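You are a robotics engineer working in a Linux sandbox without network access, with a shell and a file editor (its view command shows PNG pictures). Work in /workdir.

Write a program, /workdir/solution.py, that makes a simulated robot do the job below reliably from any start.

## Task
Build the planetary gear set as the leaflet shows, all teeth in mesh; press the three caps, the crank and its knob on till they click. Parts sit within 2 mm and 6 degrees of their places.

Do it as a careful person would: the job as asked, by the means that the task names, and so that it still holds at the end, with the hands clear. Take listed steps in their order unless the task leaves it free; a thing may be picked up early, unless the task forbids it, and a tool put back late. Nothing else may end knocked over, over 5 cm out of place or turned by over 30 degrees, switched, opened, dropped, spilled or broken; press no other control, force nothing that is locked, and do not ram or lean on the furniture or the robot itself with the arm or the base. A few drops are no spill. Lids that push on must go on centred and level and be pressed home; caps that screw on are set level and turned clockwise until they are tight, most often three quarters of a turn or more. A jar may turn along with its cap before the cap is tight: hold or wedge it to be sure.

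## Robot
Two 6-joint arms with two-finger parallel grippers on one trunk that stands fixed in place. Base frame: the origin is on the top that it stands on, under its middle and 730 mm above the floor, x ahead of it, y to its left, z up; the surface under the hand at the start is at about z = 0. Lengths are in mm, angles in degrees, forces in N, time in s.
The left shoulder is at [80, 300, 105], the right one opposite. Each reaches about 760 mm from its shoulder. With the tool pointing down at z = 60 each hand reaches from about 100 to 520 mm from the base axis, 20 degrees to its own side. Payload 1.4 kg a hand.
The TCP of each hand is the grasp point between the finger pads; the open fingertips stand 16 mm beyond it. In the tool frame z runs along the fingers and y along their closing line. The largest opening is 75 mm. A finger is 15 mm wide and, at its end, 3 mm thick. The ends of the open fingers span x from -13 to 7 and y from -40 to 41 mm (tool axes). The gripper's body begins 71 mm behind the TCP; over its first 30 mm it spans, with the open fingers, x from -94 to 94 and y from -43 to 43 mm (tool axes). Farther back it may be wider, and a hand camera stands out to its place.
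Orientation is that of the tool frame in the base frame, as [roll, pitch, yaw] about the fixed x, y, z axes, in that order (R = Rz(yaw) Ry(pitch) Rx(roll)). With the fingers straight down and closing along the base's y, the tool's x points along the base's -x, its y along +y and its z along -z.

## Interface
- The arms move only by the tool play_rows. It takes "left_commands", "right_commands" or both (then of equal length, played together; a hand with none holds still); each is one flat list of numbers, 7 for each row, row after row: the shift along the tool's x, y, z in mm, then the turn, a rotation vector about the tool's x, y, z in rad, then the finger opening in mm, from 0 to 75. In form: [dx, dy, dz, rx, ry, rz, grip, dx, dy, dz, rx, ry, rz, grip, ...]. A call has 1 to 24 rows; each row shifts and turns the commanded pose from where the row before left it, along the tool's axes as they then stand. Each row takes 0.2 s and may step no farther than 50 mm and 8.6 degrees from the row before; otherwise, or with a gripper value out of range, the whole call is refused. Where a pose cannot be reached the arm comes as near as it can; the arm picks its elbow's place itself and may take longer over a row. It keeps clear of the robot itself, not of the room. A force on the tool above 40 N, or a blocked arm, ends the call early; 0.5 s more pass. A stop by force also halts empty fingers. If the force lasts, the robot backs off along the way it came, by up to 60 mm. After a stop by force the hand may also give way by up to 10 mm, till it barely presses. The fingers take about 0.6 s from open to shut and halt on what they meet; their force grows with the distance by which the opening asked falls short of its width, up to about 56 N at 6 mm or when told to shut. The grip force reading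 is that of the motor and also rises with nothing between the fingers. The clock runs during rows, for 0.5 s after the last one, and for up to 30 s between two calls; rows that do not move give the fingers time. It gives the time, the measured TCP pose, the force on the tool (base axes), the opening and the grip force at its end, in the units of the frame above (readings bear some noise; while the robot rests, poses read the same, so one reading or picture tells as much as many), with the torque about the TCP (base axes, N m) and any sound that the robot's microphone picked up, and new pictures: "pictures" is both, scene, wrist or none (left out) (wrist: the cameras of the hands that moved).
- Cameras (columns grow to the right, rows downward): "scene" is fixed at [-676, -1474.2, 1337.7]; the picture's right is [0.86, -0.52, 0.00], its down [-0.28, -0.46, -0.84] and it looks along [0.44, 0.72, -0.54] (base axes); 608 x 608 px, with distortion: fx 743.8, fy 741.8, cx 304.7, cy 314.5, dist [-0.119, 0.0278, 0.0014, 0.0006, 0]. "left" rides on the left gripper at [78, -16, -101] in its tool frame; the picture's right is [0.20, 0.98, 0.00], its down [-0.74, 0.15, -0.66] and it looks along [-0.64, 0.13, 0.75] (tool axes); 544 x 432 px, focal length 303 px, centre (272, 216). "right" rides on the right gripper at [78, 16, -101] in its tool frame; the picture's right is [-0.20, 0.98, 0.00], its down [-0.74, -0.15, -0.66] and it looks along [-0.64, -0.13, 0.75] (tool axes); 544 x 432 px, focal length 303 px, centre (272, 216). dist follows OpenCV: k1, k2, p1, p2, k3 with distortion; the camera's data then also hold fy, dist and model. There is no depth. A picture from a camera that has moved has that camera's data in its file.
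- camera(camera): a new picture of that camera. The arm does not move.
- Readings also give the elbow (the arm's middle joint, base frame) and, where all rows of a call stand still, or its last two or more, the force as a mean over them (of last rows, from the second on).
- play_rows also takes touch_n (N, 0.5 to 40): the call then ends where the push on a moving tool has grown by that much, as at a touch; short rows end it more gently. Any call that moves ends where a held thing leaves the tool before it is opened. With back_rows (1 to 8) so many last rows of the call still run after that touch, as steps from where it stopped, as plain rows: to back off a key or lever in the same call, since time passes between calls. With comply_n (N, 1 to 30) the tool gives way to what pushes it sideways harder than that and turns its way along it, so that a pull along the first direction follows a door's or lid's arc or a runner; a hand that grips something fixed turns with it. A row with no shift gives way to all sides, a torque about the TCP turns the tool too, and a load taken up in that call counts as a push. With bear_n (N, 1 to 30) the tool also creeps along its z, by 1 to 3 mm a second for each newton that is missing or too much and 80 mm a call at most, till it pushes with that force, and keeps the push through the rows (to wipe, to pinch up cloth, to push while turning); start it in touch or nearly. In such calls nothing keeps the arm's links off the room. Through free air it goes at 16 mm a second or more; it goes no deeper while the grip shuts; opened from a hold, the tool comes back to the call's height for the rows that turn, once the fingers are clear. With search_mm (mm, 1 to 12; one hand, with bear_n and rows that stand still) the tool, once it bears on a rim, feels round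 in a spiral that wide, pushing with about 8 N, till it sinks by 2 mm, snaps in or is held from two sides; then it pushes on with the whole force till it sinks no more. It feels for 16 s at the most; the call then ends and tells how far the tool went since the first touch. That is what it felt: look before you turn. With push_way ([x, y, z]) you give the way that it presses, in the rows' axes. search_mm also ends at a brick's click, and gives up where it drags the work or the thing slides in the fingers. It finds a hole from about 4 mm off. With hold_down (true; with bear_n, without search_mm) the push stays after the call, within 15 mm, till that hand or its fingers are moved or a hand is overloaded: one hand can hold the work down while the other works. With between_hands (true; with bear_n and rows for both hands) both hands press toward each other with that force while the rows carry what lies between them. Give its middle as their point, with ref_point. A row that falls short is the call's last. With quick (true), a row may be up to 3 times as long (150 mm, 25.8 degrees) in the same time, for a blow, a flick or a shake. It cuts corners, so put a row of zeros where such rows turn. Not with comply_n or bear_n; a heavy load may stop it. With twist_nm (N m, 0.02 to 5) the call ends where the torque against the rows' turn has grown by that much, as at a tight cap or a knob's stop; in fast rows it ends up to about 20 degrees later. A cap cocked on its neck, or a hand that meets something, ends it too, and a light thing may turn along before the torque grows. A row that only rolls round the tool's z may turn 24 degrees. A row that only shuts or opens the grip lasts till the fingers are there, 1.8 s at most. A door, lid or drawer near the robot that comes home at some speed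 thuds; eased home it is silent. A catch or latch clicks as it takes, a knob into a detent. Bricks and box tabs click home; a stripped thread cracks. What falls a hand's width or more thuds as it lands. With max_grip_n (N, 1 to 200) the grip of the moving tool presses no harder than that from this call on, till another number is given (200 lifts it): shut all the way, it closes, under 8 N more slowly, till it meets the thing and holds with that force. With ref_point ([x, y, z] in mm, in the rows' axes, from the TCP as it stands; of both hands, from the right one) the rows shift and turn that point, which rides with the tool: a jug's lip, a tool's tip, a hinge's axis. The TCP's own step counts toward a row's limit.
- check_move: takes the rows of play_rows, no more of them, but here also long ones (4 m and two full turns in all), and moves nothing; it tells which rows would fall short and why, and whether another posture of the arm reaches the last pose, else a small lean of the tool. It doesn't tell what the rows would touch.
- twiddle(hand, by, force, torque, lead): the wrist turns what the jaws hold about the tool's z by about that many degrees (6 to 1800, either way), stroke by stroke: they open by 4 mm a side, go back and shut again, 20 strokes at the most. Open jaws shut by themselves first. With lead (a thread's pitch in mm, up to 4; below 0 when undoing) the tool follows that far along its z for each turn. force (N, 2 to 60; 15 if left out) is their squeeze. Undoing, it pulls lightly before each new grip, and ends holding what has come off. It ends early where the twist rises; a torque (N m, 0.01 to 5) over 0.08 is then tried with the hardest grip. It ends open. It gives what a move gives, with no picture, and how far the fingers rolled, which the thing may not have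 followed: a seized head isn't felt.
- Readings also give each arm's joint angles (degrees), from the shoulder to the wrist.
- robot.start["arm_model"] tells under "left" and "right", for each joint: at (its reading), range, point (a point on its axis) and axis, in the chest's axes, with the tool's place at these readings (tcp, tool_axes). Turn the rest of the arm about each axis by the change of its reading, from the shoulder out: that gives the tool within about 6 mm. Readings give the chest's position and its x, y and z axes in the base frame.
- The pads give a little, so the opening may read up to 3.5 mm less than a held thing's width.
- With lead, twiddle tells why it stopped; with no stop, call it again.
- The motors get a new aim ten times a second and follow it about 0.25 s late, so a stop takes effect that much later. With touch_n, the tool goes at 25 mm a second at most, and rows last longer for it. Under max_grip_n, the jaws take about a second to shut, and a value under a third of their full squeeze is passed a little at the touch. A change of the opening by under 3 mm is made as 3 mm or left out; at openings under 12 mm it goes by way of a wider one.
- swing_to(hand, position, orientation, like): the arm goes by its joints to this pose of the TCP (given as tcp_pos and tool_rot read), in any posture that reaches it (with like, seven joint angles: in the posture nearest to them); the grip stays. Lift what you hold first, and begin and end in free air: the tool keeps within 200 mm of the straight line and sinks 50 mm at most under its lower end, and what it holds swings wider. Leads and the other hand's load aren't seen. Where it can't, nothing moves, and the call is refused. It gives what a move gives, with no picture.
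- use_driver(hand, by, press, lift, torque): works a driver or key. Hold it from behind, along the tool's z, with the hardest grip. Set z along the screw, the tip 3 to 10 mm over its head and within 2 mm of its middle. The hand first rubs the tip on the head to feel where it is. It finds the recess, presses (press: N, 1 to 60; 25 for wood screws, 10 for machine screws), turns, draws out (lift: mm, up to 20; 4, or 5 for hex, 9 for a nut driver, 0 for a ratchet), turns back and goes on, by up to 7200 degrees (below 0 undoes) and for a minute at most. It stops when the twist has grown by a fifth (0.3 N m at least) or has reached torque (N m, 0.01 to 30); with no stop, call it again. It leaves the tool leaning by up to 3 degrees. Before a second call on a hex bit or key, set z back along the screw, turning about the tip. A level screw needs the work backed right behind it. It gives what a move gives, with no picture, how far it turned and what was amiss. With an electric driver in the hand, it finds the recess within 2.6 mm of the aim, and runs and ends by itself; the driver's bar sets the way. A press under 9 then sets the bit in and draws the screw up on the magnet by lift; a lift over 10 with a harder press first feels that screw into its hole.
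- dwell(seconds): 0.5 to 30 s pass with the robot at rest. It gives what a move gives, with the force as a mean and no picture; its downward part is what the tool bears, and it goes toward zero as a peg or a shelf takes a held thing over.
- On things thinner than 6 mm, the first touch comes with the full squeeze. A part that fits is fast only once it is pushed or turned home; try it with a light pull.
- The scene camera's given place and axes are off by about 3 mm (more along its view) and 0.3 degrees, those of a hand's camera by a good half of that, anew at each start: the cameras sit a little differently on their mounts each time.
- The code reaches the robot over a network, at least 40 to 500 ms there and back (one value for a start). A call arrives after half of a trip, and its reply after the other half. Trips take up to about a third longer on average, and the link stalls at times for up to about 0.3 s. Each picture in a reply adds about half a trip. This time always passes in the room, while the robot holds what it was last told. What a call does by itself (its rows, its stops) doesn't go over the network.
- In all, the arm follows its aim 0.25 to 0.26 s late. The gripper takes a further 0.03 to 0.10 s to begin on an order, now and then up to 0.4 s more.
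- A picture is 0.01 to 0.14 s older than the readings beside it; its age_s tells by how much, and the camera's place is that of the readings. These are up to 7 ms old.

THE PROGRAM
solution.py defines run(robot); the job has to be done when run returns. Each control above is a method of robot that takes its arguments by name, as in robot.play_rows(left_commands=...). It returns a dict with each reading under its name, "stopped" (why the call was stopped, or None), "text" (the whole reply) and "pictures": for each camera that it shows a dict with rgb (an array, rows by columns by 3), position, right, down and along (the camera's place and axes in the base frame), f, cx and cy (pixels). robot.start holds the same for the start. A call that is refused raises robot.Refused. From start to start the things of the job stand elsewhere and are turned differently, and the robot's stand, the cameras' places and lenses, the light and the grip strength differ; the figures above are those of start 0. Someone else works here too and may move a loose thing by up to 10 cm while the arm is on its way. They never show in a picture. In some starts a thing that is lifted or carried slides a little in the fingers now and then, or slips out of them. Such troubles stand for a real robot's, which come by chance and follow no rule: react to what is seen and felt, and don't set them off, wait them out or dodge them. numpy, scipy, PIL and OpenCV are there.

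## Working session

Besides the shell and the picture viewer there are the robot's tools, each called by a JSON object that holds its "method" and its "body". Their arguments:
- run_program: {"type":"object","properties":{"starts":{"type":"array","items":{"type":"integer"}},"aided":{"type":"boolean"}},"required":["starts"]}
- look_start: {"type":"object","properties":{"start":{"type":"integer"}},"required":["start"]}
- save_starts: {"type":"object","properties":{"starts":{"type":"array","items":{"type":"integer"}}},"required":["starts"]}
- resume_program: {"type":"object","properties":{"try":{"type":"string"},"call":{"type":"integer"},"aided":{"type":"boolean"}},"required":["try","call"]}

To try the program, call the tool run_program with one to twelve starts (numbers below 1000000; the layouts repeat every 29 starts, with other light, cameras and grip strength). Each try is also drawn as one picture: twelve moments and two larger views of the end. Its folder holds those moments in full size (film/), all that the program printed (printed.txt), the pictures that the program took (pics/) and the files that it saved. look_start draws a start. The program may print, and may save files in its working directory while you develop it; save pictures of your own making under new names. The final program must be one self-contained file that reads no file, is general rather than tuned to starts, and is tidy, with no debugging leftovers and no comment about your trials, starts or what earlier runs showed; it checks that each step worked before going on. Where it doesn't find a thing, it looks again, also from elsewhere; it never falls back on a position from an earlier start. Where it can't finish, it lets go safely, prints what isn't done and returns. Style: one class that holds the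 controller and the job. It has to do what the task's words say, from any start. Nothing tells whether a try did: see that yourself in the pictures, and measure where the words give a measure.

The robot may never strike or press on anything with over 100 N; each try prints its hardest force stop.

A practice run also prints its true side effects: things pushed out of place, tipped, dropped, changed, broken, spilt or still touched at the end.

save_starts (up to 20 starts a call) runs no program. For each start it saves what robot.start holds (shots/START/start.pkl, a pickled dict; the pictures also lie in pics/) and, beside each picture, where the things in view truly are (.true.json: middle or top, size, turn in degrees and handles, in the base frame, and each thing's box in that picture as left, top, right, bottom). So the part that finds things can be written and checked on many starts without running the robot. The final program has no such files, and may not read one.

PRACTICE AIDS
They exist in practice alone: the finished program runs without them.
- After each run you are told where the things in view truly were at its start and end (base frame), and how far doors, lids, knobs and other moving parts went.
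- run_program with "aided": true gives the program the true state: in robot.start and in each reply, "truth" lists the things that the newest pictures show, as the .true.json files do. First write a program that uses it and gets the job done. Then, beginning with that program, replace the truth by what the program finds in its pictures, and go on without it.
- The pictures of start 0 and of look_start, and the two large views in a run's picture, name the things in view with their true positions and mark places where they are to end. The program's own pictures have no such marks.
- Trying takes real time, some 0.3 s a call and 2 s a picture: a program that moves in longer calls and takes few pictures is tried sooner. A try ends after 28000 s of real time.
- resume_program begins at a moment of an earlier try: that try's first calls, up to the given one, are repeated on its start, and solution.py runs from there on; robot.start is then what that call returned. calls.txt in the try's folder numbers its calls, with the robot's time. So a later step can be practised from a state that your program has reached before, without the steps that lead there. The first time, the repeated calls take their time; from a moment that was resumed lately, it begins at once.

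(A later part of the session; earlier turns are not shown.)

```bash
cd /workdir && cat src/c_vis.py src/d_arm.py
```

```text
# ---------------------------------------------------------------- pictures


def camera_pose(picture):
    left, _, right = np.linalg.svd(np.array([picture["right"], picture["down"], picture["along"]]).T)
    return pose(picture["position"], left @ right)


def develop(picture, whites):
    """A view from a hand's picture.

    The gripper's grey rail gives the white balance. Shade warms it, so a cool one of its whites so far counts.
    """
    rgb, focal = picture["rgb"], np.array([picture["f"], picture.get("fy", picture["f"])])
    centre = np.array([picture["cx"], picture["cy"]]) - 0.5
    if "dist" in picture:
        rgb = cv2.undistort(rgb, np.vstack([np.c_[np.diag(focal), centre], [0, 0, 1]]), np.array(picture["dist"]))
    white = np.median(rgb[398:428, 180:360].reshape(-1, 3), axis=0) + 1
    whites.append(white / white.mean())
    usual = sorted(whites, key=lambda other: other[0] - other[2])[len(whites) // 3]
    return Record(image=(rgb / usual).astype(np.float32), grey=float(np.median(rgb[:200])) + 1, maps={},
                  focal=focal, centre=centre)


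def backdrop(view):
    """The picture with all small things taken out: the colour of the table around each pixel."""
    if "backdrop" not in view.maps:
        size = view.image.shape[1::-1]
        small = cv2.resize(view.image, None, fx=0.25, fy=0.25, interpolation=cv2.INTER_AREA)
        hidden = cv2.resize(view.hidden, small.shape[1::-1], interpolation=cv2.INTER_AREA) > 0
        small = small[tuple(ndimage.distance_transform_edt(hidden, return_distances=False, return_indices=True))]
        window = 2 * int(np.clip(7.5 * view.focal[0] / view.pose[2, 3], 7, 18)) + 1
        view.maps["backdrop"] = cv2.resize(cv2.medianBlur(np.clip(small, 0, 255).astype(np.uint8), window), size)
    return view.maps["backdrop"].astype(np.float32)


def likeness(view, colour):
    """For each pixel, from 0 to 1, how much it looks like the named colour, also under glare."""
    if colour not in view.maps:
        image, table = cv2.GaussianBlur(view.image, (0, 0), 0.7), backdrop(view)
        red, green, blue = cv2.split(image)
        top = np.maximum(np.maximum(red, green), blue) + 8
        low = np.minimum(np.minimum(red, green), blue)
        light = (red + green + blue) / 3 / view.grey
        neutral = ramp(np.maximum(np.maximum(red - blue, (green - red) * 0.9), (blue - red) * 0.7) / top, 0.3, 0.1)

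        def orange():
            warmth, behind = (shades @ np.float32([0.5, 0.5, -1]) for shades in (image, table))
            hue = (red - green) / np.maximum(red - blue, 5)
            plain = ramp((red - blue) / top, 0.62, 0.78)
            standing_out = ramp((warmth - 1.15 * np.maximum(behind, 0)) / top, 0.02, 0.11)
            return (np.maximum(plain, standing_out * ramp((red - blue) / top, 0.25, 0.4))
                    * ramp(hue, 0.26, 0.38) * ramp(hue, 0.95, 0.85))

        def black():
            hue = table - table.mean(axis=2, keepdims=True)
            strength = np.linalg.norm(hue, axis=2) + 1e-3
            brightest = table.max(axis=2) + 8
            darkness = np.take_along_axis(image, table.argmax(axis=2)[..., None], 2)[..., 0] / brightest
            tinted = np.sum(image * hue, axis=2) / strength / top / (strength / brightest + 0.06)
            on_wood = ramp((table[..., 0] - table[..., 2]) / brightest, 0.04, 0.1)
            own = (ramp((top - 8 - low) / (top + 12), 0.5, 0.35)
                   * np.maximum(on_wood, ramp((red - blue) / top, 0.22, 0.1)))
            return np.maximum(ramp(darkness, 0.88, 0.62) * ramp(tinted, 0.75, 0.35), ramp(light, 0.4, 0.2)) * own

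        def yellow():
            strength = (np.minimum(red, green) - blue) / top
            pale = ramp(strength, 0.1, 0.22) * ramp((2 * green - red - blue) / top, 0.08, 0.22) * ramp(light, 0.9, 1.2)
            return np.maximum(ramp(strength, 0.26, 0.5), pale)

        def knob_green():
            behind = np.clip((table[..., 1] - table[..., 2]) / (table.max(axis=2) + 8), 0, 0.16)
            return ramp((green - blue) / top - behind, 0.07, 0.28) * ramp((green - red) / top, 0.08, 0.3)

        rules = {
            "yellow": yellow,
            "red": lambda: ramp(np.minimum(red - 2 * green + blue, red - blue) / top, 0.25, 0.5),
            "blue": lambda: ramp((blue - np.maximum(green, red)) / top, 0.17, 0.36),
            "green": knob_green,
            "orange": orange,
            "vivid orange": lambda: likeness(view, "orange") * ramp((red - blue) / top, 0.52, 0.66),
            "grey": lambda: neutral * ramp(light, 0.1, 0.25),
            "white": lambda: neutral * (0.6 * ramp(light, 0.35, 0.7) + 0.4 * ramp(light, 1.1, 1.7)),
            "black": black,
            "finger": lambda: ramp(light, 1.15, 0.55) * ramp((top - 8 - low) / (top + 12), 0.3, 0.14),
            "mat": lambda: ramp(np.minimum((green - red) / 2, green - blue) / top, 0.0, 0.1),
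            "wood": lambda: ramp(np.minimum(red - green, red - blue) / top, 0.06, 0.16),
        }
        view.maps[colour] = rules[colour]().astype(np.float32)
    return view.maps[colour]


def pixels(view, points):
    """Where points, given in the camera's own axes, show in its picture."""
    return points[..., :2] / np.maximum(points[..., 2:], 5.0) * view.focal + view.centre


def project(view, points):
    return pixels(view, apply(inverse(view.pose), points))


def ground_point(view, pixel, height):
    """Where the line of sight through a pixel comes down to that height."""
    ray = view.pose[:3, :3] @ np.r_[(pixel - view.centre) / view.focal, 1]
    return view.pose[:3, 3] + ray * (height - view.pose[2, 3]) / min(ray[2], -0.02)


def sample(image, places, outside=0.0):
    places = np.asarray(places, np.float32)
    if places.ndim == 2:
        return sample(image, places[:, None], outside)[:, 0]
    return cv2.remap(image, places[..., 0], places[..., 1], cv2.INTER_LINEAR, borderValue=outside)


def cover(view, shape, place):
    """The mask of the pixels that a solid covers."""
    mask = np.zeros(view.image.shape[:2], np.uint8)
    local = inverse(view.pose) @ place
    front = np.sum((inverse(local)[:3, 3] - shape.quads[:, 0]) * shape.facing, axis=1) > 0

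    def corners(points):
        return np.round(np.clip(pixels(view, apply(local, points)), -2000, 2000) * 16).astype(np.int32)

    for quad in corners(shape.quads[front]):
        cv2.fillConvexPoly(mask, quad, 1, shift=4)
    for lid in shape.lids:
        cv2.fillPoly(mask, [corners(loop) for loop in lid], 1, shift=4)
    return mask


def grown(mask, size):
    return cv2.dilate(mask, np.ones((size, size), np.uint8)).astype(np.float32)


def outline(view, shape, place, hidden):
    """The visible outline of a solid: its points (own axes), their pixels and outward normals."""
    local = inverse(view.pose) @ place
    sight = inverse(local)[:3, 3] - shape.points
    rim = np.sum(sight * shape.left, axis=1) * np.sum(sight * shape.right, axis=1) < 0
    points = shape.points[rim]
    spots = pixels(view, apply(local, points))
    along = unit(pixels(view, apply(local, points + 0.1 * shape.along[rim])) - spots)
    normals = np.c_[along[:, 1], -along[:, 0]]
    outward = pixels(view, apply(local, points + 0.1 * (shape.left + shape.right)[rim])) - spots
    normals *= np.where(np.sum(normals * outward, axis=1) < 0, -1, 1)[:, None]
    mask = cover(view, shape, place).astype(np.float32)
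    keep = sample(mask, spots + 2.0 * normals) < 0.3
    for step in (-2.5, 2.5):
        keep &= sample(hidden, spots + step * normals, 1.0) < 0.1
    return points[keep], spots[keep], normals[keep]


def find_edges(view, colour, spots, normals, reach, hidden):
    """Along each normal: how far off the colour's edge lies, in pixels, and how far to trust that."""
    steps = np.arange(-reach - 1.5, reach + 1.6, 0.5)
    lines = spots[:, None] + steps[None, :, None] * normals[:, None]
    profile = sample(likeness(view, colour), lines)
    drop = (profile[:, :-6] - profile[:, 6:]) * (sample(hidden, lines[:, 3:-3], 1.0) < 0.1)
    steps = steps[3:-3]
    best = np.argmax(drop * (1 - 0.5 * (steps / reach) ** 2), axis=1)
    weights = np.maximum(drop, 0) * (np.abs(steps - steps[best, None]) <= 1.5)
    found = weights @ steps / (weights.sum(axis=1) + 1e-6)
    return found, ramp(drop[np.arange(len(best)), best], 0.1, 0.4)


def refine_edges(view, spots, normals, found):
    """Moves each edge to where the pixels are half way between the colours on its two sides."""
    steps = np.linspace(-2.2, 2.2, 11)
    for _ in range(2):
        lines = spots[:, None] + (found[:, None] + steps)[..., None] * normals[:, None]
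        shades = sample(view.image, lines)
        shades = shades - shades[:, -1:]
        span = shades[:, 0]
        span = span - 0.7 * span.mean(axis=1, keepdims=True)
        share = np.einsum("nsc,nc->ns", shades, span)
        share = np.clip(share / (share[:, :1] + 1e-6), -0.2, 1.2)
        found = found + np.clip((share.sum(axis=1) - 5.5) * 0.44, -0.8, 0.8)
    return found


def member(kind, hidden, seat=np.eye(4), play=(0.01, 0.01), home=None):
    """One solid of a group. It may stand off its home by the first play and be turned by the second."""
    return Record(kind=kind, hidden=hidden, seat=seat, play=np.array(play)[[0, 0, 1]],
                  home=seat[:2, 3] if home is None else home, twist=0.0, share=0.0, count=0)


def edge_equations(view, one, place, reach):
    """How far off the picture's edges lie from a member's outline, and how its pose and play move them."""
    own = place @ one.seat
    points, spots, normals = outline(view, one.kind.shape, own, one.hidden)
    if len(points) < 6:
        return None
    found, trust = find_edges(view, one.kind.colour, spots, normals, reach, one.hidden)
    if reach <= 2:
        found = refine_edges(view, spots, normals, found)
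    world, camera = apply(own, points), inverse(view.pose)
    local, pull = apply(camera, world), view.focal * normals
    gradient = np.c_[pull, -np.sum(pull * local[:, :2], axis=1) / local[:, 2]] / local[:, 2:] @ camera[:3, :3]
    whole = np.c_[gradient, np.radians(np.cross(world - place[:3, 3], gradient))]
    play = np.c_[gradient @ place[:3, :2], np.radians(np.cross(world - own[:3, 3], gradient)) @ own[:3, 2]]
    return whole, np.c_[play, np.ones(len(points))], found, trust


def match(view, members, place, slack, reaches=(6, 4, 2.5, 2, 2), axes=np.eye(3), expected=None):
    """Fits the pose of a group of solids to the edges in the picture.

    slack is the spread of the pose about the expected one: three shifts and three turns, along the
    given axes. Each member has four more unknowns: its play, and a blur that widens its outline.
    The result holds the pose, the share of the outline that agrees with it, and what the picture
    alone tells of the pose: its information matrix and the pull that is left.
    """
    expected = place if expected is None else expected
    frame, size = np.kron(np.eye(2), axes), 6 + 4 * len(members)
    prior = np.diag(np.concatenate([np.zeros(6)] + [np.r_[one.play, 0.12] ** -2.0 for one in members]))
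    bound = np.pad(frame @ np.diag(1 / np.square(slack)) @ frame.T, (0, size - 6))
    for reach in reaches:
        rows = []
        for index, one in enumerate(members):
            equations = edge_equations(view, one, place, reach)
            if equations is not None:
                whole, own, found, trust = equations
                rows.append(np.c_[whole, np.pad(own, ((0, 0), (4 * index, size - 10 - 4 * index))), found, trust,
                                  trust * min(1.0, 40 / len(found)), np.full(len(found), index)])
        if not rows:
            return None
        slopes, (found, trust, worth, owner) = np.vstack(rows)[:, :size], np.vstack(rows)[:, size:].T
        strayed = np.concatenate([offset(place, expected)] + [np.r_[one.seat[:2, 3] - one.home, one.twist, 0]
                                                              for one in members])
        noise, step = max(0.3, reach / 7), np.zeros(size)
        for softness in (4, 3, 2, 1.5, 1.5):
            weights = worth / noise ** 2 / (1 + ((found - slopes @ step) / (softness * noise)) ** 2) ** 2
            normal, right = slopes.T * weights @ slopes + prior, slopes.T * weights @ found - prior @ strayed
            step = np.linalg.solve(normal + bound, right - bound @ strayed)
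        place = nudged(place, step)
        for one, (x, y, twist, _) in zip(members, step[6:].reshape(-1, 4)):
            one.seat, one.twist = shift(x, y) @ one.seat @ spin(2, twist), one.twist + twist
    agrees = (np.abs(found - slopes @ step) < 1.0) & (trust > 0.3)
    for index, one in enumerate(members):
        one.count = int(agrees[owner == index].sum())
        one.share = one.count / max(1, np.sum(owner == index))
    left, carry = right - normal @ step, np.linalg.solve(normal[6:, 6:], normal[6:, :6]).T
    return Record(pose=place, share=agrees.mean(), count=int(agrees.sum()), pull=left[:6] - carry @ left[6:],
                  information=normal[:6, :6] - carry @ normal[6:, :6])


def match_grid(view, yaw):
    """Fits the pose of the mat's printed grid, which tells the camera's height and lean very closely.

    The picture is laid flat and cut into tiles; in each, the lines must have the same phase.
    """
    brightness = np.log(view.image.sum(axis=2) + 20)
    mat = np.float32((likeness(view, "mat") > 0.5) & (view.hidden < 0.5))
    place = pose(ground_point(view, view.centre - [0, 30], 0)) @ spin(2, yaw)
    cells = np.moveaxis(np.indices((360, 360, 1)), 0, -1)[:, :, 0] - [180.0, 180, 0]

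    def tiles(values):
        return values.reshape(18, 20, 18, 20, -1).mean(axis=(1, 3)).reshape(18 * 18, -1)

    for reach in (30, 90, 400):
        spots = project(view, apply(place, cells))
        mask, flat = cv2.erode(np.floor(sample(mat, spots)), np.ones((5, 5))), sample(brightness, spots)
        lines = mask * np.clip(flat - cv2.blur(flat * mask, (10, 10)) / (cv2.blur(mask, (10, 10)) + 1e-3), -0.15, 0.15)
        waves = tiles(lines[..., None] * np.exp(-2j * np.pi * cells[..., :2] / GRID_PITCH))
        tile, way = np.nonzero((tiles(mask) > 0.7) & (np.abs(waves) > 0.15 * np.sqrt(tiles(lines ** 2))))
        points, across = apply(place, tiles(cells)[tile]), place[:3, way].T
        rays = points - view.pose[:3, 3]
        across = across - np.outer(np.sum(rays * across, axis=1) / (rays @ place[:3, 2]), place[:3, 2])
        slopes = np.c_[across, np.radians(np.cross(points - place[:3, 3], across))]
        paired = (np.linalg.norm(points[:, None] - points, axis=2) < reach) & (way[:, None] == way)
        one, other = np.nonzero(np.triu(paired, 1))
        if min(np.bincount(way, minlength=2)) < 12 or len(one) < 20:
            return None
        found = np.angle(waves[tile, way][other] / waves[tile, way][one]) * GRID_PITCH / (2 * np.pi)
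        slopes, step = slopes[one] - slopes[other], np.zeros(6)
        noise = np.hypot(*np.linalg.norm(rays, axis=1)[[one, other]]) / 1200
        for softness in (20, 8, 4, 2, 2):
            weights = noise ** -2 / (1 + ((found - slopes @ step) / (softness * noise)) ** 2) ** 2
            normal = slopes.T * weights @ slopes * len(tile) / len(one) / 2
            step = np.linalg.solve(normal + np.diag([1, 1, 0.02, 0.5, 0.5, 0.05]),
                                   slopes.T * weights @ found * len(tile) / len(one) / 2)
        place = nudged(place, step)
    if np.mean(np.abs(found - slopes @ step) < 3 * noise) < 0.75:
        return None
    flat = np.diag([0, 0, 1, 1, 1, 1])
    return Record(pose=place, information=flat @ normal @ flat)


def overlap(view, kind, place, hidden):
    """How well a part's mask and its colour coincide."""
    mask = cover(view, kind.shape, place)
    coloured, free = likeness(view, kind.colour) > 0.4, hidden < 0.5
    inside, around = (mask > 0) & free, (grown(mask, 9) > 0) & free
    return (inside & coloured).sum() / max(1, (inside | around & coloured).sum())


def filled(view, kind, place):
    """How much of the room that a part would take in the picture has its colour."""
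    inside = (cover(view, kind.shape, place) > 0) & (view.hidden < 0.5)
    return likeness(view, kind.colour)[inside].sum() / max(50, inside.sum())


def spills(view, kind, place, former):
    """How much of a held part at this pose shows its colour where it was not in its former pose."""
    inside = (cover(view, kind.shape, place) > 0) & (view.hand < 0.5)
    beyond = inside & (grown(cover(view, kind.shape, former), 3) < 0.5)
    return np.sum(likeness(view, kind.colour)[beyond] > 0.4) / max(200, inside.sum())


def on_table(view, kind, place):
    """How much of what surrounds a part in the picture is green mat or bare wood."""
    mask = cover(view, kind.shape, place)
    around = (grown(mask, 19) > grown(mask, 7)) & (view.hidden < 0.5)
    return np.maximum(likeness(view, "mat"), likeness(view, "wood"))[around].sum() / max(1, around.sum())


def shows(view, kind, place):
    """How much of a part would show in the picture."""
    return np.mean(sample(view.hidden, project(view, apply(place, kind.shape.points[::5])), 1.0) < 0.5)


def guesses(view, kind, blob):
    """The poses on the table that explain a blob best."""
    area = blob.sum()
    centre = np.array(cv2.mean(np.argwhere(blob)[:, None, ::-1].astype(np.float32))[:2])
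    scored = []
    for rest in kind.rests:
        middle = apply(rest, kind.middle)
        period = kind.period if tilt(rest) < 1 else 360
        for yaw in np.arange(0, period, min(15, period / 4)) if period else [0]:
            spot = ground_point(view, centre, middle[2])
            for _ in range(2):
                place = shift(*spot[:2]) @ spin(2, yaw) @ shift(*-middle[:2]) @ rest
                mask = cover(view, kind.shape, place) * (view.hidden < 0.5)
                moments = cv2.moments(mask)
                if not 0.45 < area / max(1, moments["m00"]) < 1.6:
                    break
                shown = np.array([moments["m10"], moments["m01"]]) / moments["m00"]
                spot = spot + ground_point(view, centre, middle[2]) - ground_point(view, shown, middle[2])
            else:
                common = np.count_nonzero(mask & blob)
                scored.append((common / (area + moments["m00"] - common) - 0.04 * (rest is not kind.rests[0]), place))
    scored.sort(key=lambda pair: -pair[0])
    return [place for score, place in scored[:3] if score > max(0.4, scored[0][0] - 0.1)]


def best_match(view, kind, starts, slack, reaches=(10, 6, 4, 2.5, 2, 2)):
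    """The best fit of a single part from several starting poses, or None if none is convincing."""
    fits = []
    for start in starts:
        fit = match(view, [member(kind, view.hidden)], start, slack, reaches)
        if fit and fit.count >= 10 and fit.share > 0.55 and shows(view, kind, fit.pose) > 0.4:
            common = overlap(view, kind, fit.pose, view.hidden)
            fit.score = fit.share * common
            if common > 0.6:
                fits.append(fit)
            if fit.score > 0.8:
                break
    return max(fits, key=lambda fit: fit.score, default=None)


def detect(view, kind, slack):
    """Fits of all parts of a kind that lie on the table in this view."""
    size, fits = np.ptp(kind.shape.points, axis=0).max(), []
    for colour in [kind.colour] + ["vivid orange"] * (kind is CRANK):
        mask = ((likeness(view, colour) > 0.4) & (view.hidden < 0.5)).astype(np.uint8)
        for fit in fits:
            mask[grown(cover(view, kind.shape, fit.pose), 5) > 0] = 0
        count, labels, stats, centres = cv2.connectedComponentsWithStats(
            cv2.morphologyEx(mask, cv2.MORPH_OPEN, np.ones((3, 3), np.uint8)))
        for label in range(1, count):
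            distance = np.linalg.norm(ground_point(view, centres[label], 5) - view.pose[:3, 3])
            span = stats[label, 2:4].max() * distance / view.focal[0]
            if stats[label, 4] >= 25 and distance < 620 and 0.5 < span / size < 2.6:
                fit = best_match(view, kind, guesses(view, kind, labels == label), slack)
                fits += [fit] * (fit is not None)
    return fits


def bore_evidence(view, place, hidden):
    """Above zero if the knob's foot shows its dark bore at this pose, below if it is seen to be closed."""
    facing = unit(place[:3, 3] - view.pose[:3, 3]) @ place[:3, 2]
    inner, outer = (project(view, apply(place, np.c_[circle(radius), np.zeros(24)])) for radius in (1.5, 4.3))
    if facing < 0.3 or sample(hidden, inner, 1.0).max() > 0.1:
        return 0.0
    inner, outer = (sample(view.image[..., 1], spots) + 5 for spots in (inner, outer))
    return (facing - 0.3) * np.clip(math.log(np.median(outer) / np.percentile(inner, 15)) - 0.2, -0.3, 0.3)


def detail_evidence(view, kind, place, hidden):
    """How strongly the picture shows edges where a part's detail has them; NaN if that is hidden."""
    _, spots, normals = outline(view, kind.detail, place, hidden)
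    if len(spots) < 15:
        return np.nan
    inner, outer = sample(view.image, spots - normals), sample(view.image, spots + normals)
    return np.mean(np.sqrt(np.abs(inner - outer).sum(axis=1) / ((inner + outer).sum(axis=1) + 30)))


def twin_evidence(view, kind, place, hidden):
    """How much this picture speaks for each twin of a pose; near pictures count for more."""
    scale = view.focal[0] / np.linalg.norm(place[:3, 3] - view.pose[:3, 3])
    evidence = np.array([bore_evidence(view, place @ twin, hidden) if kind is KNOB
                         else detail_evidence(view, kind, place @ twin, hidden) for twin in kind.twins])
    return np.nan_to_num(evidence - evidence.mean()) * scale ** 2


# ---------------------------------------------------------------- the arms

SIDES = {"left": 1, "right": -1}
LOWEST = np.array([-148, -88, 24, -88, 2, -118.0])
HIGHEST = np.array([173, 118, 175, 88, 178, 118.0])
STIFFNESS = np.array([80, 80, 80, 10, 10, 10]) * 1000 * np.pi / 180  # N mm per degree
WRIST = np.array([-44, 0, -166.3])
# What the readings miss: six joint offsets, four joints' sag in degrees per N m, the shift and lean of the stand.
ERROR_SPREAD = np.array([1, 1, 1, 3, 3, 3, 0.1, 0.15, 0.6, 0.5, 1.5, 1.5, 1.5, 0.3, 1])
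# A finger's sections: z, back, front and thickness, in the tool's axes.
FINGER = np.array([(-71, -60, 9, 24), (-44.5, -47, 7.7, 19.3), (-13, -26.8, 7, 6.9), (8, -11.8, 6.8, 3.5),
                   (12.2, -7, 7.5, 2), (15, -4.7, 5.2, 1.7)])


def chain(side, joints):
    """The joints' places and axes, and the tool's pose."""
    links = [shift(60, 300 * side, 105) @ spin(2, -side * joints[0]), shift(20) @ spin(1, joints[1]),
             shift(z=264) @ spin(1, joints[2] - 90), shift(245, 0, 60) @ spin(1, joints[3] - 90),
             shift(z=-74) @ spin(0, side * (joints[4] - 90)), spin(2, side * joints[5])]
    frames = np.array(list(accumulate(links, np.matmul)))
    axes = frames[np.arange(6), :3, [2, 1, 1, 1, 0, 2]] * np.array([-side, 1, 1, 1, side, side])[:, None]
    return frames[:, :3, 3], axes, frames[5] @ pose(WRIST) @ DOWN


def joints_for(side, tools):
    """The joint angles for one tool pose or many; NaN where the arm is too short."""
    x, y, z = np.moveaxis(tools[..., :3, 3] + tools[..., :3, :3] @ WRIST - [60, 300 * side, 105], -1, 0)
    bearing = np.arctan2(y, x)
    cos, sin = np.cos(bearing)[..., None], np.sin(bearing)[..., None]
    link = tools[..., :3, :3] * [-1, 1, -1]
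    ahead, across = cos * link[..., 0, :] + sin * link[..., 1, :], cos * link[..., 1, :] - sin * link[..., 0, :]
    pitch = np.arctan2(ahead[..., 2], link[..., 2, 2])
    out, up = np.hypot(x, y) - 20 + 74 * np.sin(pitch), z + 74 * np.cos(pitch)
    forearm = math.hypot(245, 60)
    bend = (out ** 2 + up ** 2 - 264 ** 2 - forearm ** 2) / (2 * 264 * forearm)
    bend = np.arccos(np.where(np.abs(bend) <= 1, bend, np.nan))
    shoulder = np.arctan2(out, up) - np.arctan2(forearm * np.sin(bend), 264 + forearm * np.cos(bend))
    elbow = bend + math.atan2(60, 245)
    return np.degrees(np.stack([-side * bearing, shoulder, elbow, pitch + np.pi - shoulder - elbow,
                                np.pi / 2 - side * np.arcsin(np.clip(across[..., 2], -1, 1)),
                                side * np.arctan2(across[..., 0], across[..., 1])], -1))


def bending(side, joints):
    """How the first ten of an arm's errors turn its joints in this posture."""
    places, axes, tool = chain(side, joints)
    centres = np.vstack([(places[1:4] + places[2:5]) / 2, places[4], apply(tool, [-35, 0, -100])])
    weights = np.array([1.47, 0.98, 0.47, 0.4, 0.9])[:, None] * [0, 0, -9.81e-3]
    torques = [np.cross(centres[j - 1:] - places[j], weights[j - 1:]).sum(axis=0) @ axes[j] for j in range(1, 5)]
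    return np.c_[np.eye(6), np.eye(6)[:, 1:5] * torques]


def fingers(opening):
    return solid(*[loft(*[(box(back, front, *sorted([way * opening / 2, way * (opening / 2 + thick)])), z)
                          for z, back, front, thick in FINGER]) for way in (1, -1)], spacing=2)


def finger_balls(narrow, wide):
    """Balls (x, y, z, radius) on the skin of the room that the fingers take between two openings."""
    balls = []
    for z in (15.3, 12, 8, 2, -5, -13, -24, -36, -50):
        back, front, thick = (np.interp(z, FINGER[:, 0], FINGER[:, k]) for k in (1, 2, 3))
        balls += [(x, way * y, z, 0 if z > -10 else 2) for x in np.linspace(back, front, 3 if z > 10 else 4)
                  for y in (narrow / 2, wide / 2 + thick) for way in (1, -1)]
    return np.array(balls)


def body_balls(side):
    """Balls that fill the gripper's body, its camera and the wrist."""
    rail = [(x, y, -83, 13) for x in (-82, -45, -5) for y in (-45, 0, 45)]
    return np.array(rail + [(-44, 0, -115, 45), (-44, 0, -166, 48), (87, -18 * side, -112, 24),
                            (45, -10 * side, -115, 18)], float)


def distances(points, posts):
    """How far each point is from the nearest post; below zero inside one."""
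    x, y, z = np.moveaxis(points[..., None].astype(np.float32), -2, 0)
    posts = posts.astype(np.float32)
    beside = np.abs(np.hypot(x - posts[:, 0], y - posts[:, 1]) - posts[:, 2]) - posts[:, 3]
    above = z - posts[:, 4]
    return np.where(np.minimum(beside, above) > 0, np.hypot(beside, above), np.maximum(beside, above)).min(axis=-1)
```

```bash
cd /workdir && cat src/e_job.py
```

```text
# ---------------------------------------------------------------- the job

LIFT, GAPE, SLACKEN = 45.0, 14.0, 6.0
RELAY_COST, PATIENCE = 6, 18
SIDEWAYS = np.array([0.5, 0.5, 0, 0.5, 0.5, 0.5])
CELL, GRID_START, GRID_SIZE = 8.0, np.array([-80, -720, 0]), (112, 181, 42)
# The robot's own mast, shoulders and foot plates.
ROBOT_POSTS = np.array(discs([(0, 0)], 60, 800) + discs([(60, 300), (60, -300)], 66, 220)
                       + discs([(60, y) for y in (-370, -230, 230, 370)], 45, 20), float)
LOW_AIR = (0, 0, 0, 2000, 32)
# How far a part may be from where it is expected: before the calibration, after it, and in a close look.
ROUGH, FAIR, FINE = (20, 20, 12, 3, 3, 15), (8, 8, 3, 1.2, 1.2, 15), (4, 4, 0.4, 0.25, 0.25, 8)
# Postures to look from: distance and bearing from the shoulder (outward above zero), the hand's turn, the opening.
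OUTLOOKS = [(300, 12, 0, 75), (335, -15, 0, 0), (335, -42, 0, 0), (270, -66, 0, 0), (200, -42, 0, 75),
            (170, -50, -40, 75), (135, -8, 0, 0), (170, 20, 25, 75), (230, 35, 0, 75)]
PARKING = (230, 35)
# Where a part that misses its pin is set down next: along the line of sight, and across it.
PECKS = np.array([(0, 0), (-1.3, 0), (1.3, 0), (0, 1.2), (0, -1.2), (-2.6, 0), (2.6, 0), *circle(2.4, 4, start=45)])


class Setback(Exception):
    """A step did not work out; the job may go on from a new look."""


class Lost(Setback):
    """Something has to be looked for all over the table."""


class Awkward(Setback):
    """The part has to be gripped anew."""


class GearBuilder:
    """Surveys the table, then fetches, fits and checks the parts one by one."""

    def __init__(self, robot):
        self.robot = robot
        self.arms = [Record(name=name, side=side, errors=np.zeros(len(ERROR_SPREAD)), stand=np.eye(4), grip=75.0,
                            held=None, parked=False, whites=[]) for name, side in SIDES.items()]
        self.take_readings(robot.start)
        for arm in self.arms:
            arm.aim = arm.read
            arm.mount = inverse(arm.read) @ camera_pose(robot.start["pictures"][arm.name])
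        self.base, self.mat = None, Record(pose=np.eye(4))
        self.loose, self.fitted, self.sightings, self.shunned, self.refuted = [], [], [], [], []
        self.room = np.full(GRID_SIZE, 500.0)
        self.surveys, self.clicks, self.trued = 0, 0, False

    # ------------------------------------------------------------ moving

    def take_readings(self, reply):
        self.reply = reply
        for arm in self.arms:
            rotation = Rotation.from_euler("xyz", reply[f"{arm.name}_tool_rot"], degrees=True).as_matrix()
            arm.read, arm.opening = pose(reply[f"{arm.name}_tcp_pos"], rotation), reply[f"{arm.name}_opening"]
            arm.force, arm.moment = np.array(reply[f"{arm.name}_wrist_force"]), np.array(reply[f"{arm.name}_moment"])

    def tool(self, arm, joints=None):
        """Where the tool truly is, now or at these joint readings."""
        joints = joints_for(arm.side, arm.read) if joints is None else joints
        return arm.stand @ chain(arm.side, joints + bending(arm.side, joints) @ arm.errors[:10])[2]

    def joints_to_read(self, arm, tool):
        """The joint readings at which the tool is truly at this pose."""
        joints = true = joints_for(arm.side, inverse(arm.stand) @ tool)
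        if np.isnan(true).any():
            raise Setback(f"a pose is beyond the {arm.name} arm")
        for _ in range(2):
            joints = true - bending(arm.side, joints) @ arm.errors[:10]
        return joints

    def play(self, arm, path):
        """Moves the arm's aim through poses, given as they would read; tells why it stopped, if it did."""
        rows = []
        for before, after in zip([arm.aim] + path, path):
            step = offset(after, before)
            count = math.ceil(max(np.linalg.norm(step[:3]) / 40, np.linalg.norm(step[3:]) / 8, 1))
            for k in range(count):
                row = inverse(nudged(before, step * k / count)) @ nudged(before, step * (k + 1) / count)
                rows.append(np.r_[row[:3, 3], np.radians(turn_vector(row)), arm.grip])
        arm.aim = path[-1]
        for first in range(0, len(rows), 24):
            commands = {f"{arm.name}_commands": np.concatenate(rows[first:first + 24]).tolist()}
            try:
                self.take_readings(self.robot.play_rows(**commands))
            except self.robot.Refused as refusal:
                arm.aim = arm.read
                return str(refusal)
            self.clicks += any(sound in self.reply["text"] for sound in ("snap", "click"))
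            if self.reply["stopped"] or "out of reach" in self.reply["text"]:
                arm.aim = arm.read
                return self.reply["stopped"] or "out of reach"
        return None

    def glide(self, arm, tool, stride=10.0, lasting=0.0):
        """Moves the tool straight to a true pose, allowing for the share of the present lag that will last."""
        goal = chain(arm.side, self.joints_to_read(arm, tool))[2]
        step = offset(nudged(goal, lasting * offset(arm.aim, arm.read)), arm.aim)
        count = math.ceil(max(np.linalg.norm(step[:3]) / stride, np.linalg.norm(step[3:]) / 4, 1))
        return self.play(arm, [nudged(arm.aim, step * (k + 1) / count) for k in range(count)])

    def settle(self, arm, tool, tolerance=0.5):
        """Corrects the lag of the soft joints until the tool is at a true pose; backs off from what is in the way.

        A share of each lag is taken to be lasting, so that the aim comes to be where the arm rests.
        """
        sag = np.zeros(6)
        for count in range(15):
            step = offset(tool, self.tool(arm))
            if math.hypot(*step[:2]) < tolerance and abs(step[2]) < 2 * tolerance and np.linalg.norm(step[3:]) < 0.6:
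                return
            if count > 9 and np.linalg.norm(step[:3]) < 0.5 * (count - 8):
                return
            if self.glide(arm, tool, lasting=0.6 if count < 4 else 0.35):
                sag = np.zeros(6)
                break
            lag = offset(arm.read, arm.aim)
            if np.linalg.norm((sag + lag)[:3]) > 12 or arm.force[2] > 9 and (sag + lag)[2] > 5:
                break
            arm.aim, sag = nudged(arm.aim, 0.12 * lag), sag + 0.12 * lag
        arm.aim = nudged(arm.aim, -sag)
        self.glide(arm, shift(z=8) @ self.tool(arm))
        self.check_hold(arm)
        self.shunned.append((arm, tool))
        raise Setback(f"something is in the way of the {arm.name} hand")

    def set_grip(self, arm, opening):
        arm.grip = float(np.clip(opening, 0, 75))
        self.play(arm, [arm.aim])

    def press(self, arm, force):
        """Pushes straight down with the fingertips and eases off again; the soft joints are the spring."""
        joints = joints_for(arm.side, arm.read)
        places, axes, tool = chain(arm.side, joints)
        torques = -force * np.cross(axes, apply(tool, [0, 0, 13]) - places)[:, 2]
        strain = np.clip(joints + 1.06 * torques / STIFFNESS, LOWEST + 1, HIGHEST - 1) - joints
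        path = [chain(arm.side, joints + share * strain)[2] for share in np.linspace(0.2, 1, int(force / 2.5))]
        if not self.play(arm, path + path[-1:] * 3):
            self.play(arm, path[-2::-2] + path[:1])
            self.play(arm, [arm.read])

    def rise(self, arm, height):
        """Lifts the tool straight up, as far toward that height as the arm allows."""
        goals = [shift(z=share * height) @ self.tool(arm) for share in (1, 0.8, 0.6, 0.4, 0.2)]
        for goal in goals:
            if self.margins(arm, goal).min() > 1:
                self.glide(arm, goal, 8, SIDEWAYS)
                if self.regain_aim(arm, 0):
                    self.glide(arm, goal, 8)
                return

    @staticmethod
    def regain_aim(arm, share):
        """Takes a share of a small lag to be lasting. A large lag with no load tells that a stop has shifted the aim."""
        lag = offset(arm.read, arm.aim)
        large = np.linalg.norm(lag * [1, 1, 1, 3, 3, 3]) > 10
        shifted = large and abs(arm.force[2]) < 6 and np.linalg.norm(arm.moment) < 0.18
        arm.aim = nudged(arm.aim, (0.9 * shifted if large else share) * lag)
        return shifted

    def travel(self, arm, joints):
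        """Takes the arm to these joint readings by the lowest way that is clear; the other arm parks first."""
        for other in self.arms:
            if other is not arm and self.surveys:
                self.park(other)
        arm.parked = False
        ends, posts = (joints_for(arm.side, arm.read), joints), np.vstack([self.posts(arm.held), LOW_AIR])
        wanted = min(14, *self.clearance(arm, ends, posts) - 1)
        routes = [np.array(start + end[::-1]) for start in self.ways_out(arm, ends[0])
                  for end in self.ways_out(arm, ends[1])]
        lengths = [np.cumsum(np.r_[0, np.abs(np.diff(route, axis=0) * [1.3, 1.3, 1.3, 1, 1, 0.7]).max(axis=1) + 1e-6])
                   for route in routes]
        best, best_gap = None, -np.inf
        for route, length in sorted(zip(routes, lengths), key=lambda pair: pair[1][-1]):
            count = math.ceil(length[-1] / (2.6 if arm.held else 3.4)) + 1
            share = np.arange(1, count + 1) / count
            along = length[-1] * (share - 0.4 * np.sin(2 * np.pi * share) / (2 * np.pi))
            postures = np.array([np.interp(along, length, column) for column in route.T]).T
            gap = self.clearance(arm, postures, posts).min()
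            if gap > best_gap:
                best, best_gap = postures, gap
            if gap >= wanted:
                break
        stopped = self.play(arm, [chain(arm.side, posture)[2] for posture in best])
        self.check_hold(arm)
        if stopped:
            self.shunned.append((arm, self.tool(arm, joints)))
            raise Setback(f"the {arm.name} arm did not get there ({stopped})")
        self.regain_aim(arm, 0.3)

    def ways_out(self, arm, joints):
        """Ways from a posture up into free air, as lists of postures."""
        ways = [[joints]]
        higher = joints_for(arm.side, shift(z=30) @ chain(arm.side, joints)[2])
        if np.all((higher > LOWEST + 1) & (higher < HIGHEST - 1)):
            ways.append([joints, higher])
        drawn_in = np.r_[joints[0], 0, 93, 80, 90, joints[5]]
        return ways + [ways[-1] + [ways[-1][-1] + share * (drawn_in - ways[-1][-1])] for share in (0.25, 0.55, 1)]

    def outlook(self, arm, distance, bearing, yaw=0):
        """The joint readings that hold the hand high over the table, its camera looking down and ahead."""
        x, y = circle(distance, 1, 60, 300, bearing)[0]
        tool = tool_at(x, arm.side * y, min(160, 120 + distance / 5), arm.side * (bearing + yaw), distance / 28 - 5)
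        return joints_for(arm.side, tool)

    def park(self, arm):
        if not arm.parked:
            arm.parked = True
            self.travel(arm, self.outlook(arm, *PARKING))
            arm.parked = True

    def oversee(self, arms, part):
        """Takes the handiest of these arms to where its camera has a part in full view; tells which."""
        tools = np.array([tool_at(*middle_of(part)[:2], height, yaw, pitch) @ shift(aside)
                          for height in (100, 135) for aside in (-15, 70)
                          for yaw in range(0, 360, 15) for pitch in (-10, 0, 10, 20, 30)])
        tools = tools[self.gaps(tools, np.vstack([finger_balls(0, 75), body_balls(0)]), ROBOT_POSTS)[1] > 15]
        flatness = ramp(unit(tools[:, :3] @ [78, 0, -101, 1] - middle_of(part))[:, 2], 0.85, 0.5)
        costs = np.array([self.effort(arm, tools, (0, 75), 0, self.posts(arm.held)) + 3 * arm.parked + 8 * flatness
                          + np.linalg.norm(tools[:, :3, 3] - middle_of(part), axis=1) / 10 for arm in arms])
        if not np.isfinite(costs).any():
            raise Lost(f"no hand can have a close look at the {part.kind.name}")
        hand, index = np.unravel_index(np.argmin(costs), costs.shape)
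        arm = arms[hand]
        arm.grip = arm.grip if arm.held else 75.0
        self.travel(arm, self.joints_to_read(arm, tools[index]))
        return arm

    # ------------------------------------------------------------ keeping clear

    def posts(self, without=None):
        parts = [self.base] * (self.base is not None) + self.fitted + self.loose
        return np.vstack([ROBOT_POSTS] + [posts_of(part.kind, self.place_of(part))
                                          for part in parts if part is not without])

    def place_of(self, part):
        return self.base.pose @ part.seat if any(part is other for other in self.fitted) else part.pose

    def gaps(self, tools, balls, posts):
        """For each tool pose, how far the balls stay from the table and the posts, and from all else."""
        points = np.einsum("nij,bj->nbi", tools[:, :3, :3], balls[:, :3]) + tools[:, None, :3, 3]
        low, high = points.min(axis=(0, 1))[:2], points.max(axis=(0, 1))[:2]
        reach = (posts[:, 2] + posts[:, 3] + balls[:, 3].max() + 30)[:, None]
        near = np.all((posts[:, :2] > low - reach) & (posts[:, :2] < high + reach), axis=1)
        hard = np.minimum(points[..., 2], distances(points, posts[near]) if near.any() else np.inf)
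        soft = ndimage.map_coordinates(self.room, np.moveaxis((points - GRID_START) / CELL, -1, 0), order=1,
                                       mode="nearest")
        return (hard - balls[:, 3]).min(axis=1), (soft - balls[:, 3]).min(axis=1)

    def clearance(self, arm, postures, posts):
        """How far the hand and its load stay from everything, in each of these postures."""
        balls = [finger_balls(*sorted([arm.opening, max(arm.grip, arm.opening * (arm.held is not None))])),
                 body_balls(arm.side)]
        if arm.held:
            points = arm.held.kind.shape.points
            balls.append(np.pad(apply(arm.in_hand, points[::max(1, len(points) // 70)]), ((0, 0), (0, 1))))
        return np.minimum(*self.gaps(np.array([self.tool(arm, posture) for posture in postures]),
                                     np.vstack(balls), posts))

    def margins(self, arm, tools):
        """How far each joint stays from its ends at these true tool poses."""
        joints = joints_for(arm.side, inverse(arm.stand) @ tools) - arm.errors[:6]
        return np.nan_to_num(np.minimum(joints - LOWEST, HIGHEST - joints), nan=-99)

    def effort(self, arm, tools, openings, lift, posts):
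        """The cost of working at each tool pose, coming from so far above it; infinite where it can't be done."""
        shape, tools = tools.shape[:-2], tools.reshape(-1, 4, 4)
        margins = np.minimum(self.margins(arm, tools), self.margins(arm, shift(z=lift) @ tools))
        usable = (margins.min(axis=1) > 2.5) & (np.abs(tools[:, 2, 1]) < 0.15) & (tools[:, 2, 2] < -0.3)
        cost, tools = np.full(len(tools), np.inf), tools[usable]
        if len(tools):
            tips, tips_room = self.gaps(tools, finger_balls(*openings), posts)
            body, body_room = self.gaps(tools, body_balls(arm.side), posts)
            room = np.minimum(tips_room, body_room)
            total = ((np.degrees(np.arccos(np.minimum(-tools[:, 2, 2], 1))) / 22) ** 2
                     + 4 * ramp((margins[usable] * [1, 1, 1, 2.5, 1, 1]).min(axis=1), 16, 2) ** 2
                     + 2 * ramp(tips, 3, 0.5) ** 2 + 6 * ramp(body, 22, 2) ** 2 + (np.maximum(22 - room, 0) / 7) ** 2)
            for other, tool in self.shunned:
                apart = (np.linalg.norm(tools[:, :3, 3] - tool[:3, 3], axis=1) / 80
                         + np.linalg.norm(tools[:, :3, :3] - tool[:3, :3], axis=(1, 2)) / 0.9)
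                total += 5 * (other is arm) * ramp(apart, 1.5, 0.5)
            cost[usable] = np.where((tips > 0.3) & (body > 2) & (room > -22), total, np.inf)
        return cost.reshape(shape)

    # ------------------------------------------------------------ looking

    def look(self, arm):
        """A picture from a hand that has come to rest, with the joint readings that belong to it."""
        self.take_readings(self.robot.dwell(seconds=0.5))
        view = develop(self.robot.camera(camera=arm.name)["pictures"][arm.name], arm.whites)
        view.arm, view.joints, view.opening = arm, joints_for(arm.side, arm.read), arm.opening
        self.aim(view)
        return view

    def aim(self, view):
        """Gives a view its pose by the newest calibration, and the mask of what the hand hides in it."""
        view.tool = self.tool(view.arm, view.joints)
        view.pose = view.tool @ view.arm.mount
        mask = cover(view, fingers(view.opening), view.tool)
        view.hand = grown(mask, 5)
        view.hand[250:] = grown(mask, 15)[250:]
        view.hand[325:] = 1
        view.hidden = view.hand
        if view.arm.held:
            load = cover(view, view.arm.held.kind.shape, view.tool @ view.arm.in_hand)
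            view.hidden = np.maximum(view.hand, grown(load, 5))

    def calibrate_mount(self, arm, views):
        """Finds how the camera truly sits on the hand, from the fingers' outlines."""
        steps = []
        for view in views:
            hand = Record(shape=fingers(view.opening), colour="finger")
            below = np.zeros_like(view.hidden)
            below[290:] = 1
            fit = match(view, [member(hand, below)], view.tool, (2, 2, 2, 0.2, 0.2, 0.2), (10, 6, 4, 2.5, 2, 2))
            if fit and fit.share > 0.5 and view.opening > 50:
                steps.append(offset(inverse(fit.pose) @ view.pose, arm.mount))
        if steps:
            arm.mount = nudged(arm.mount, np.median(steps, axis=0))
```

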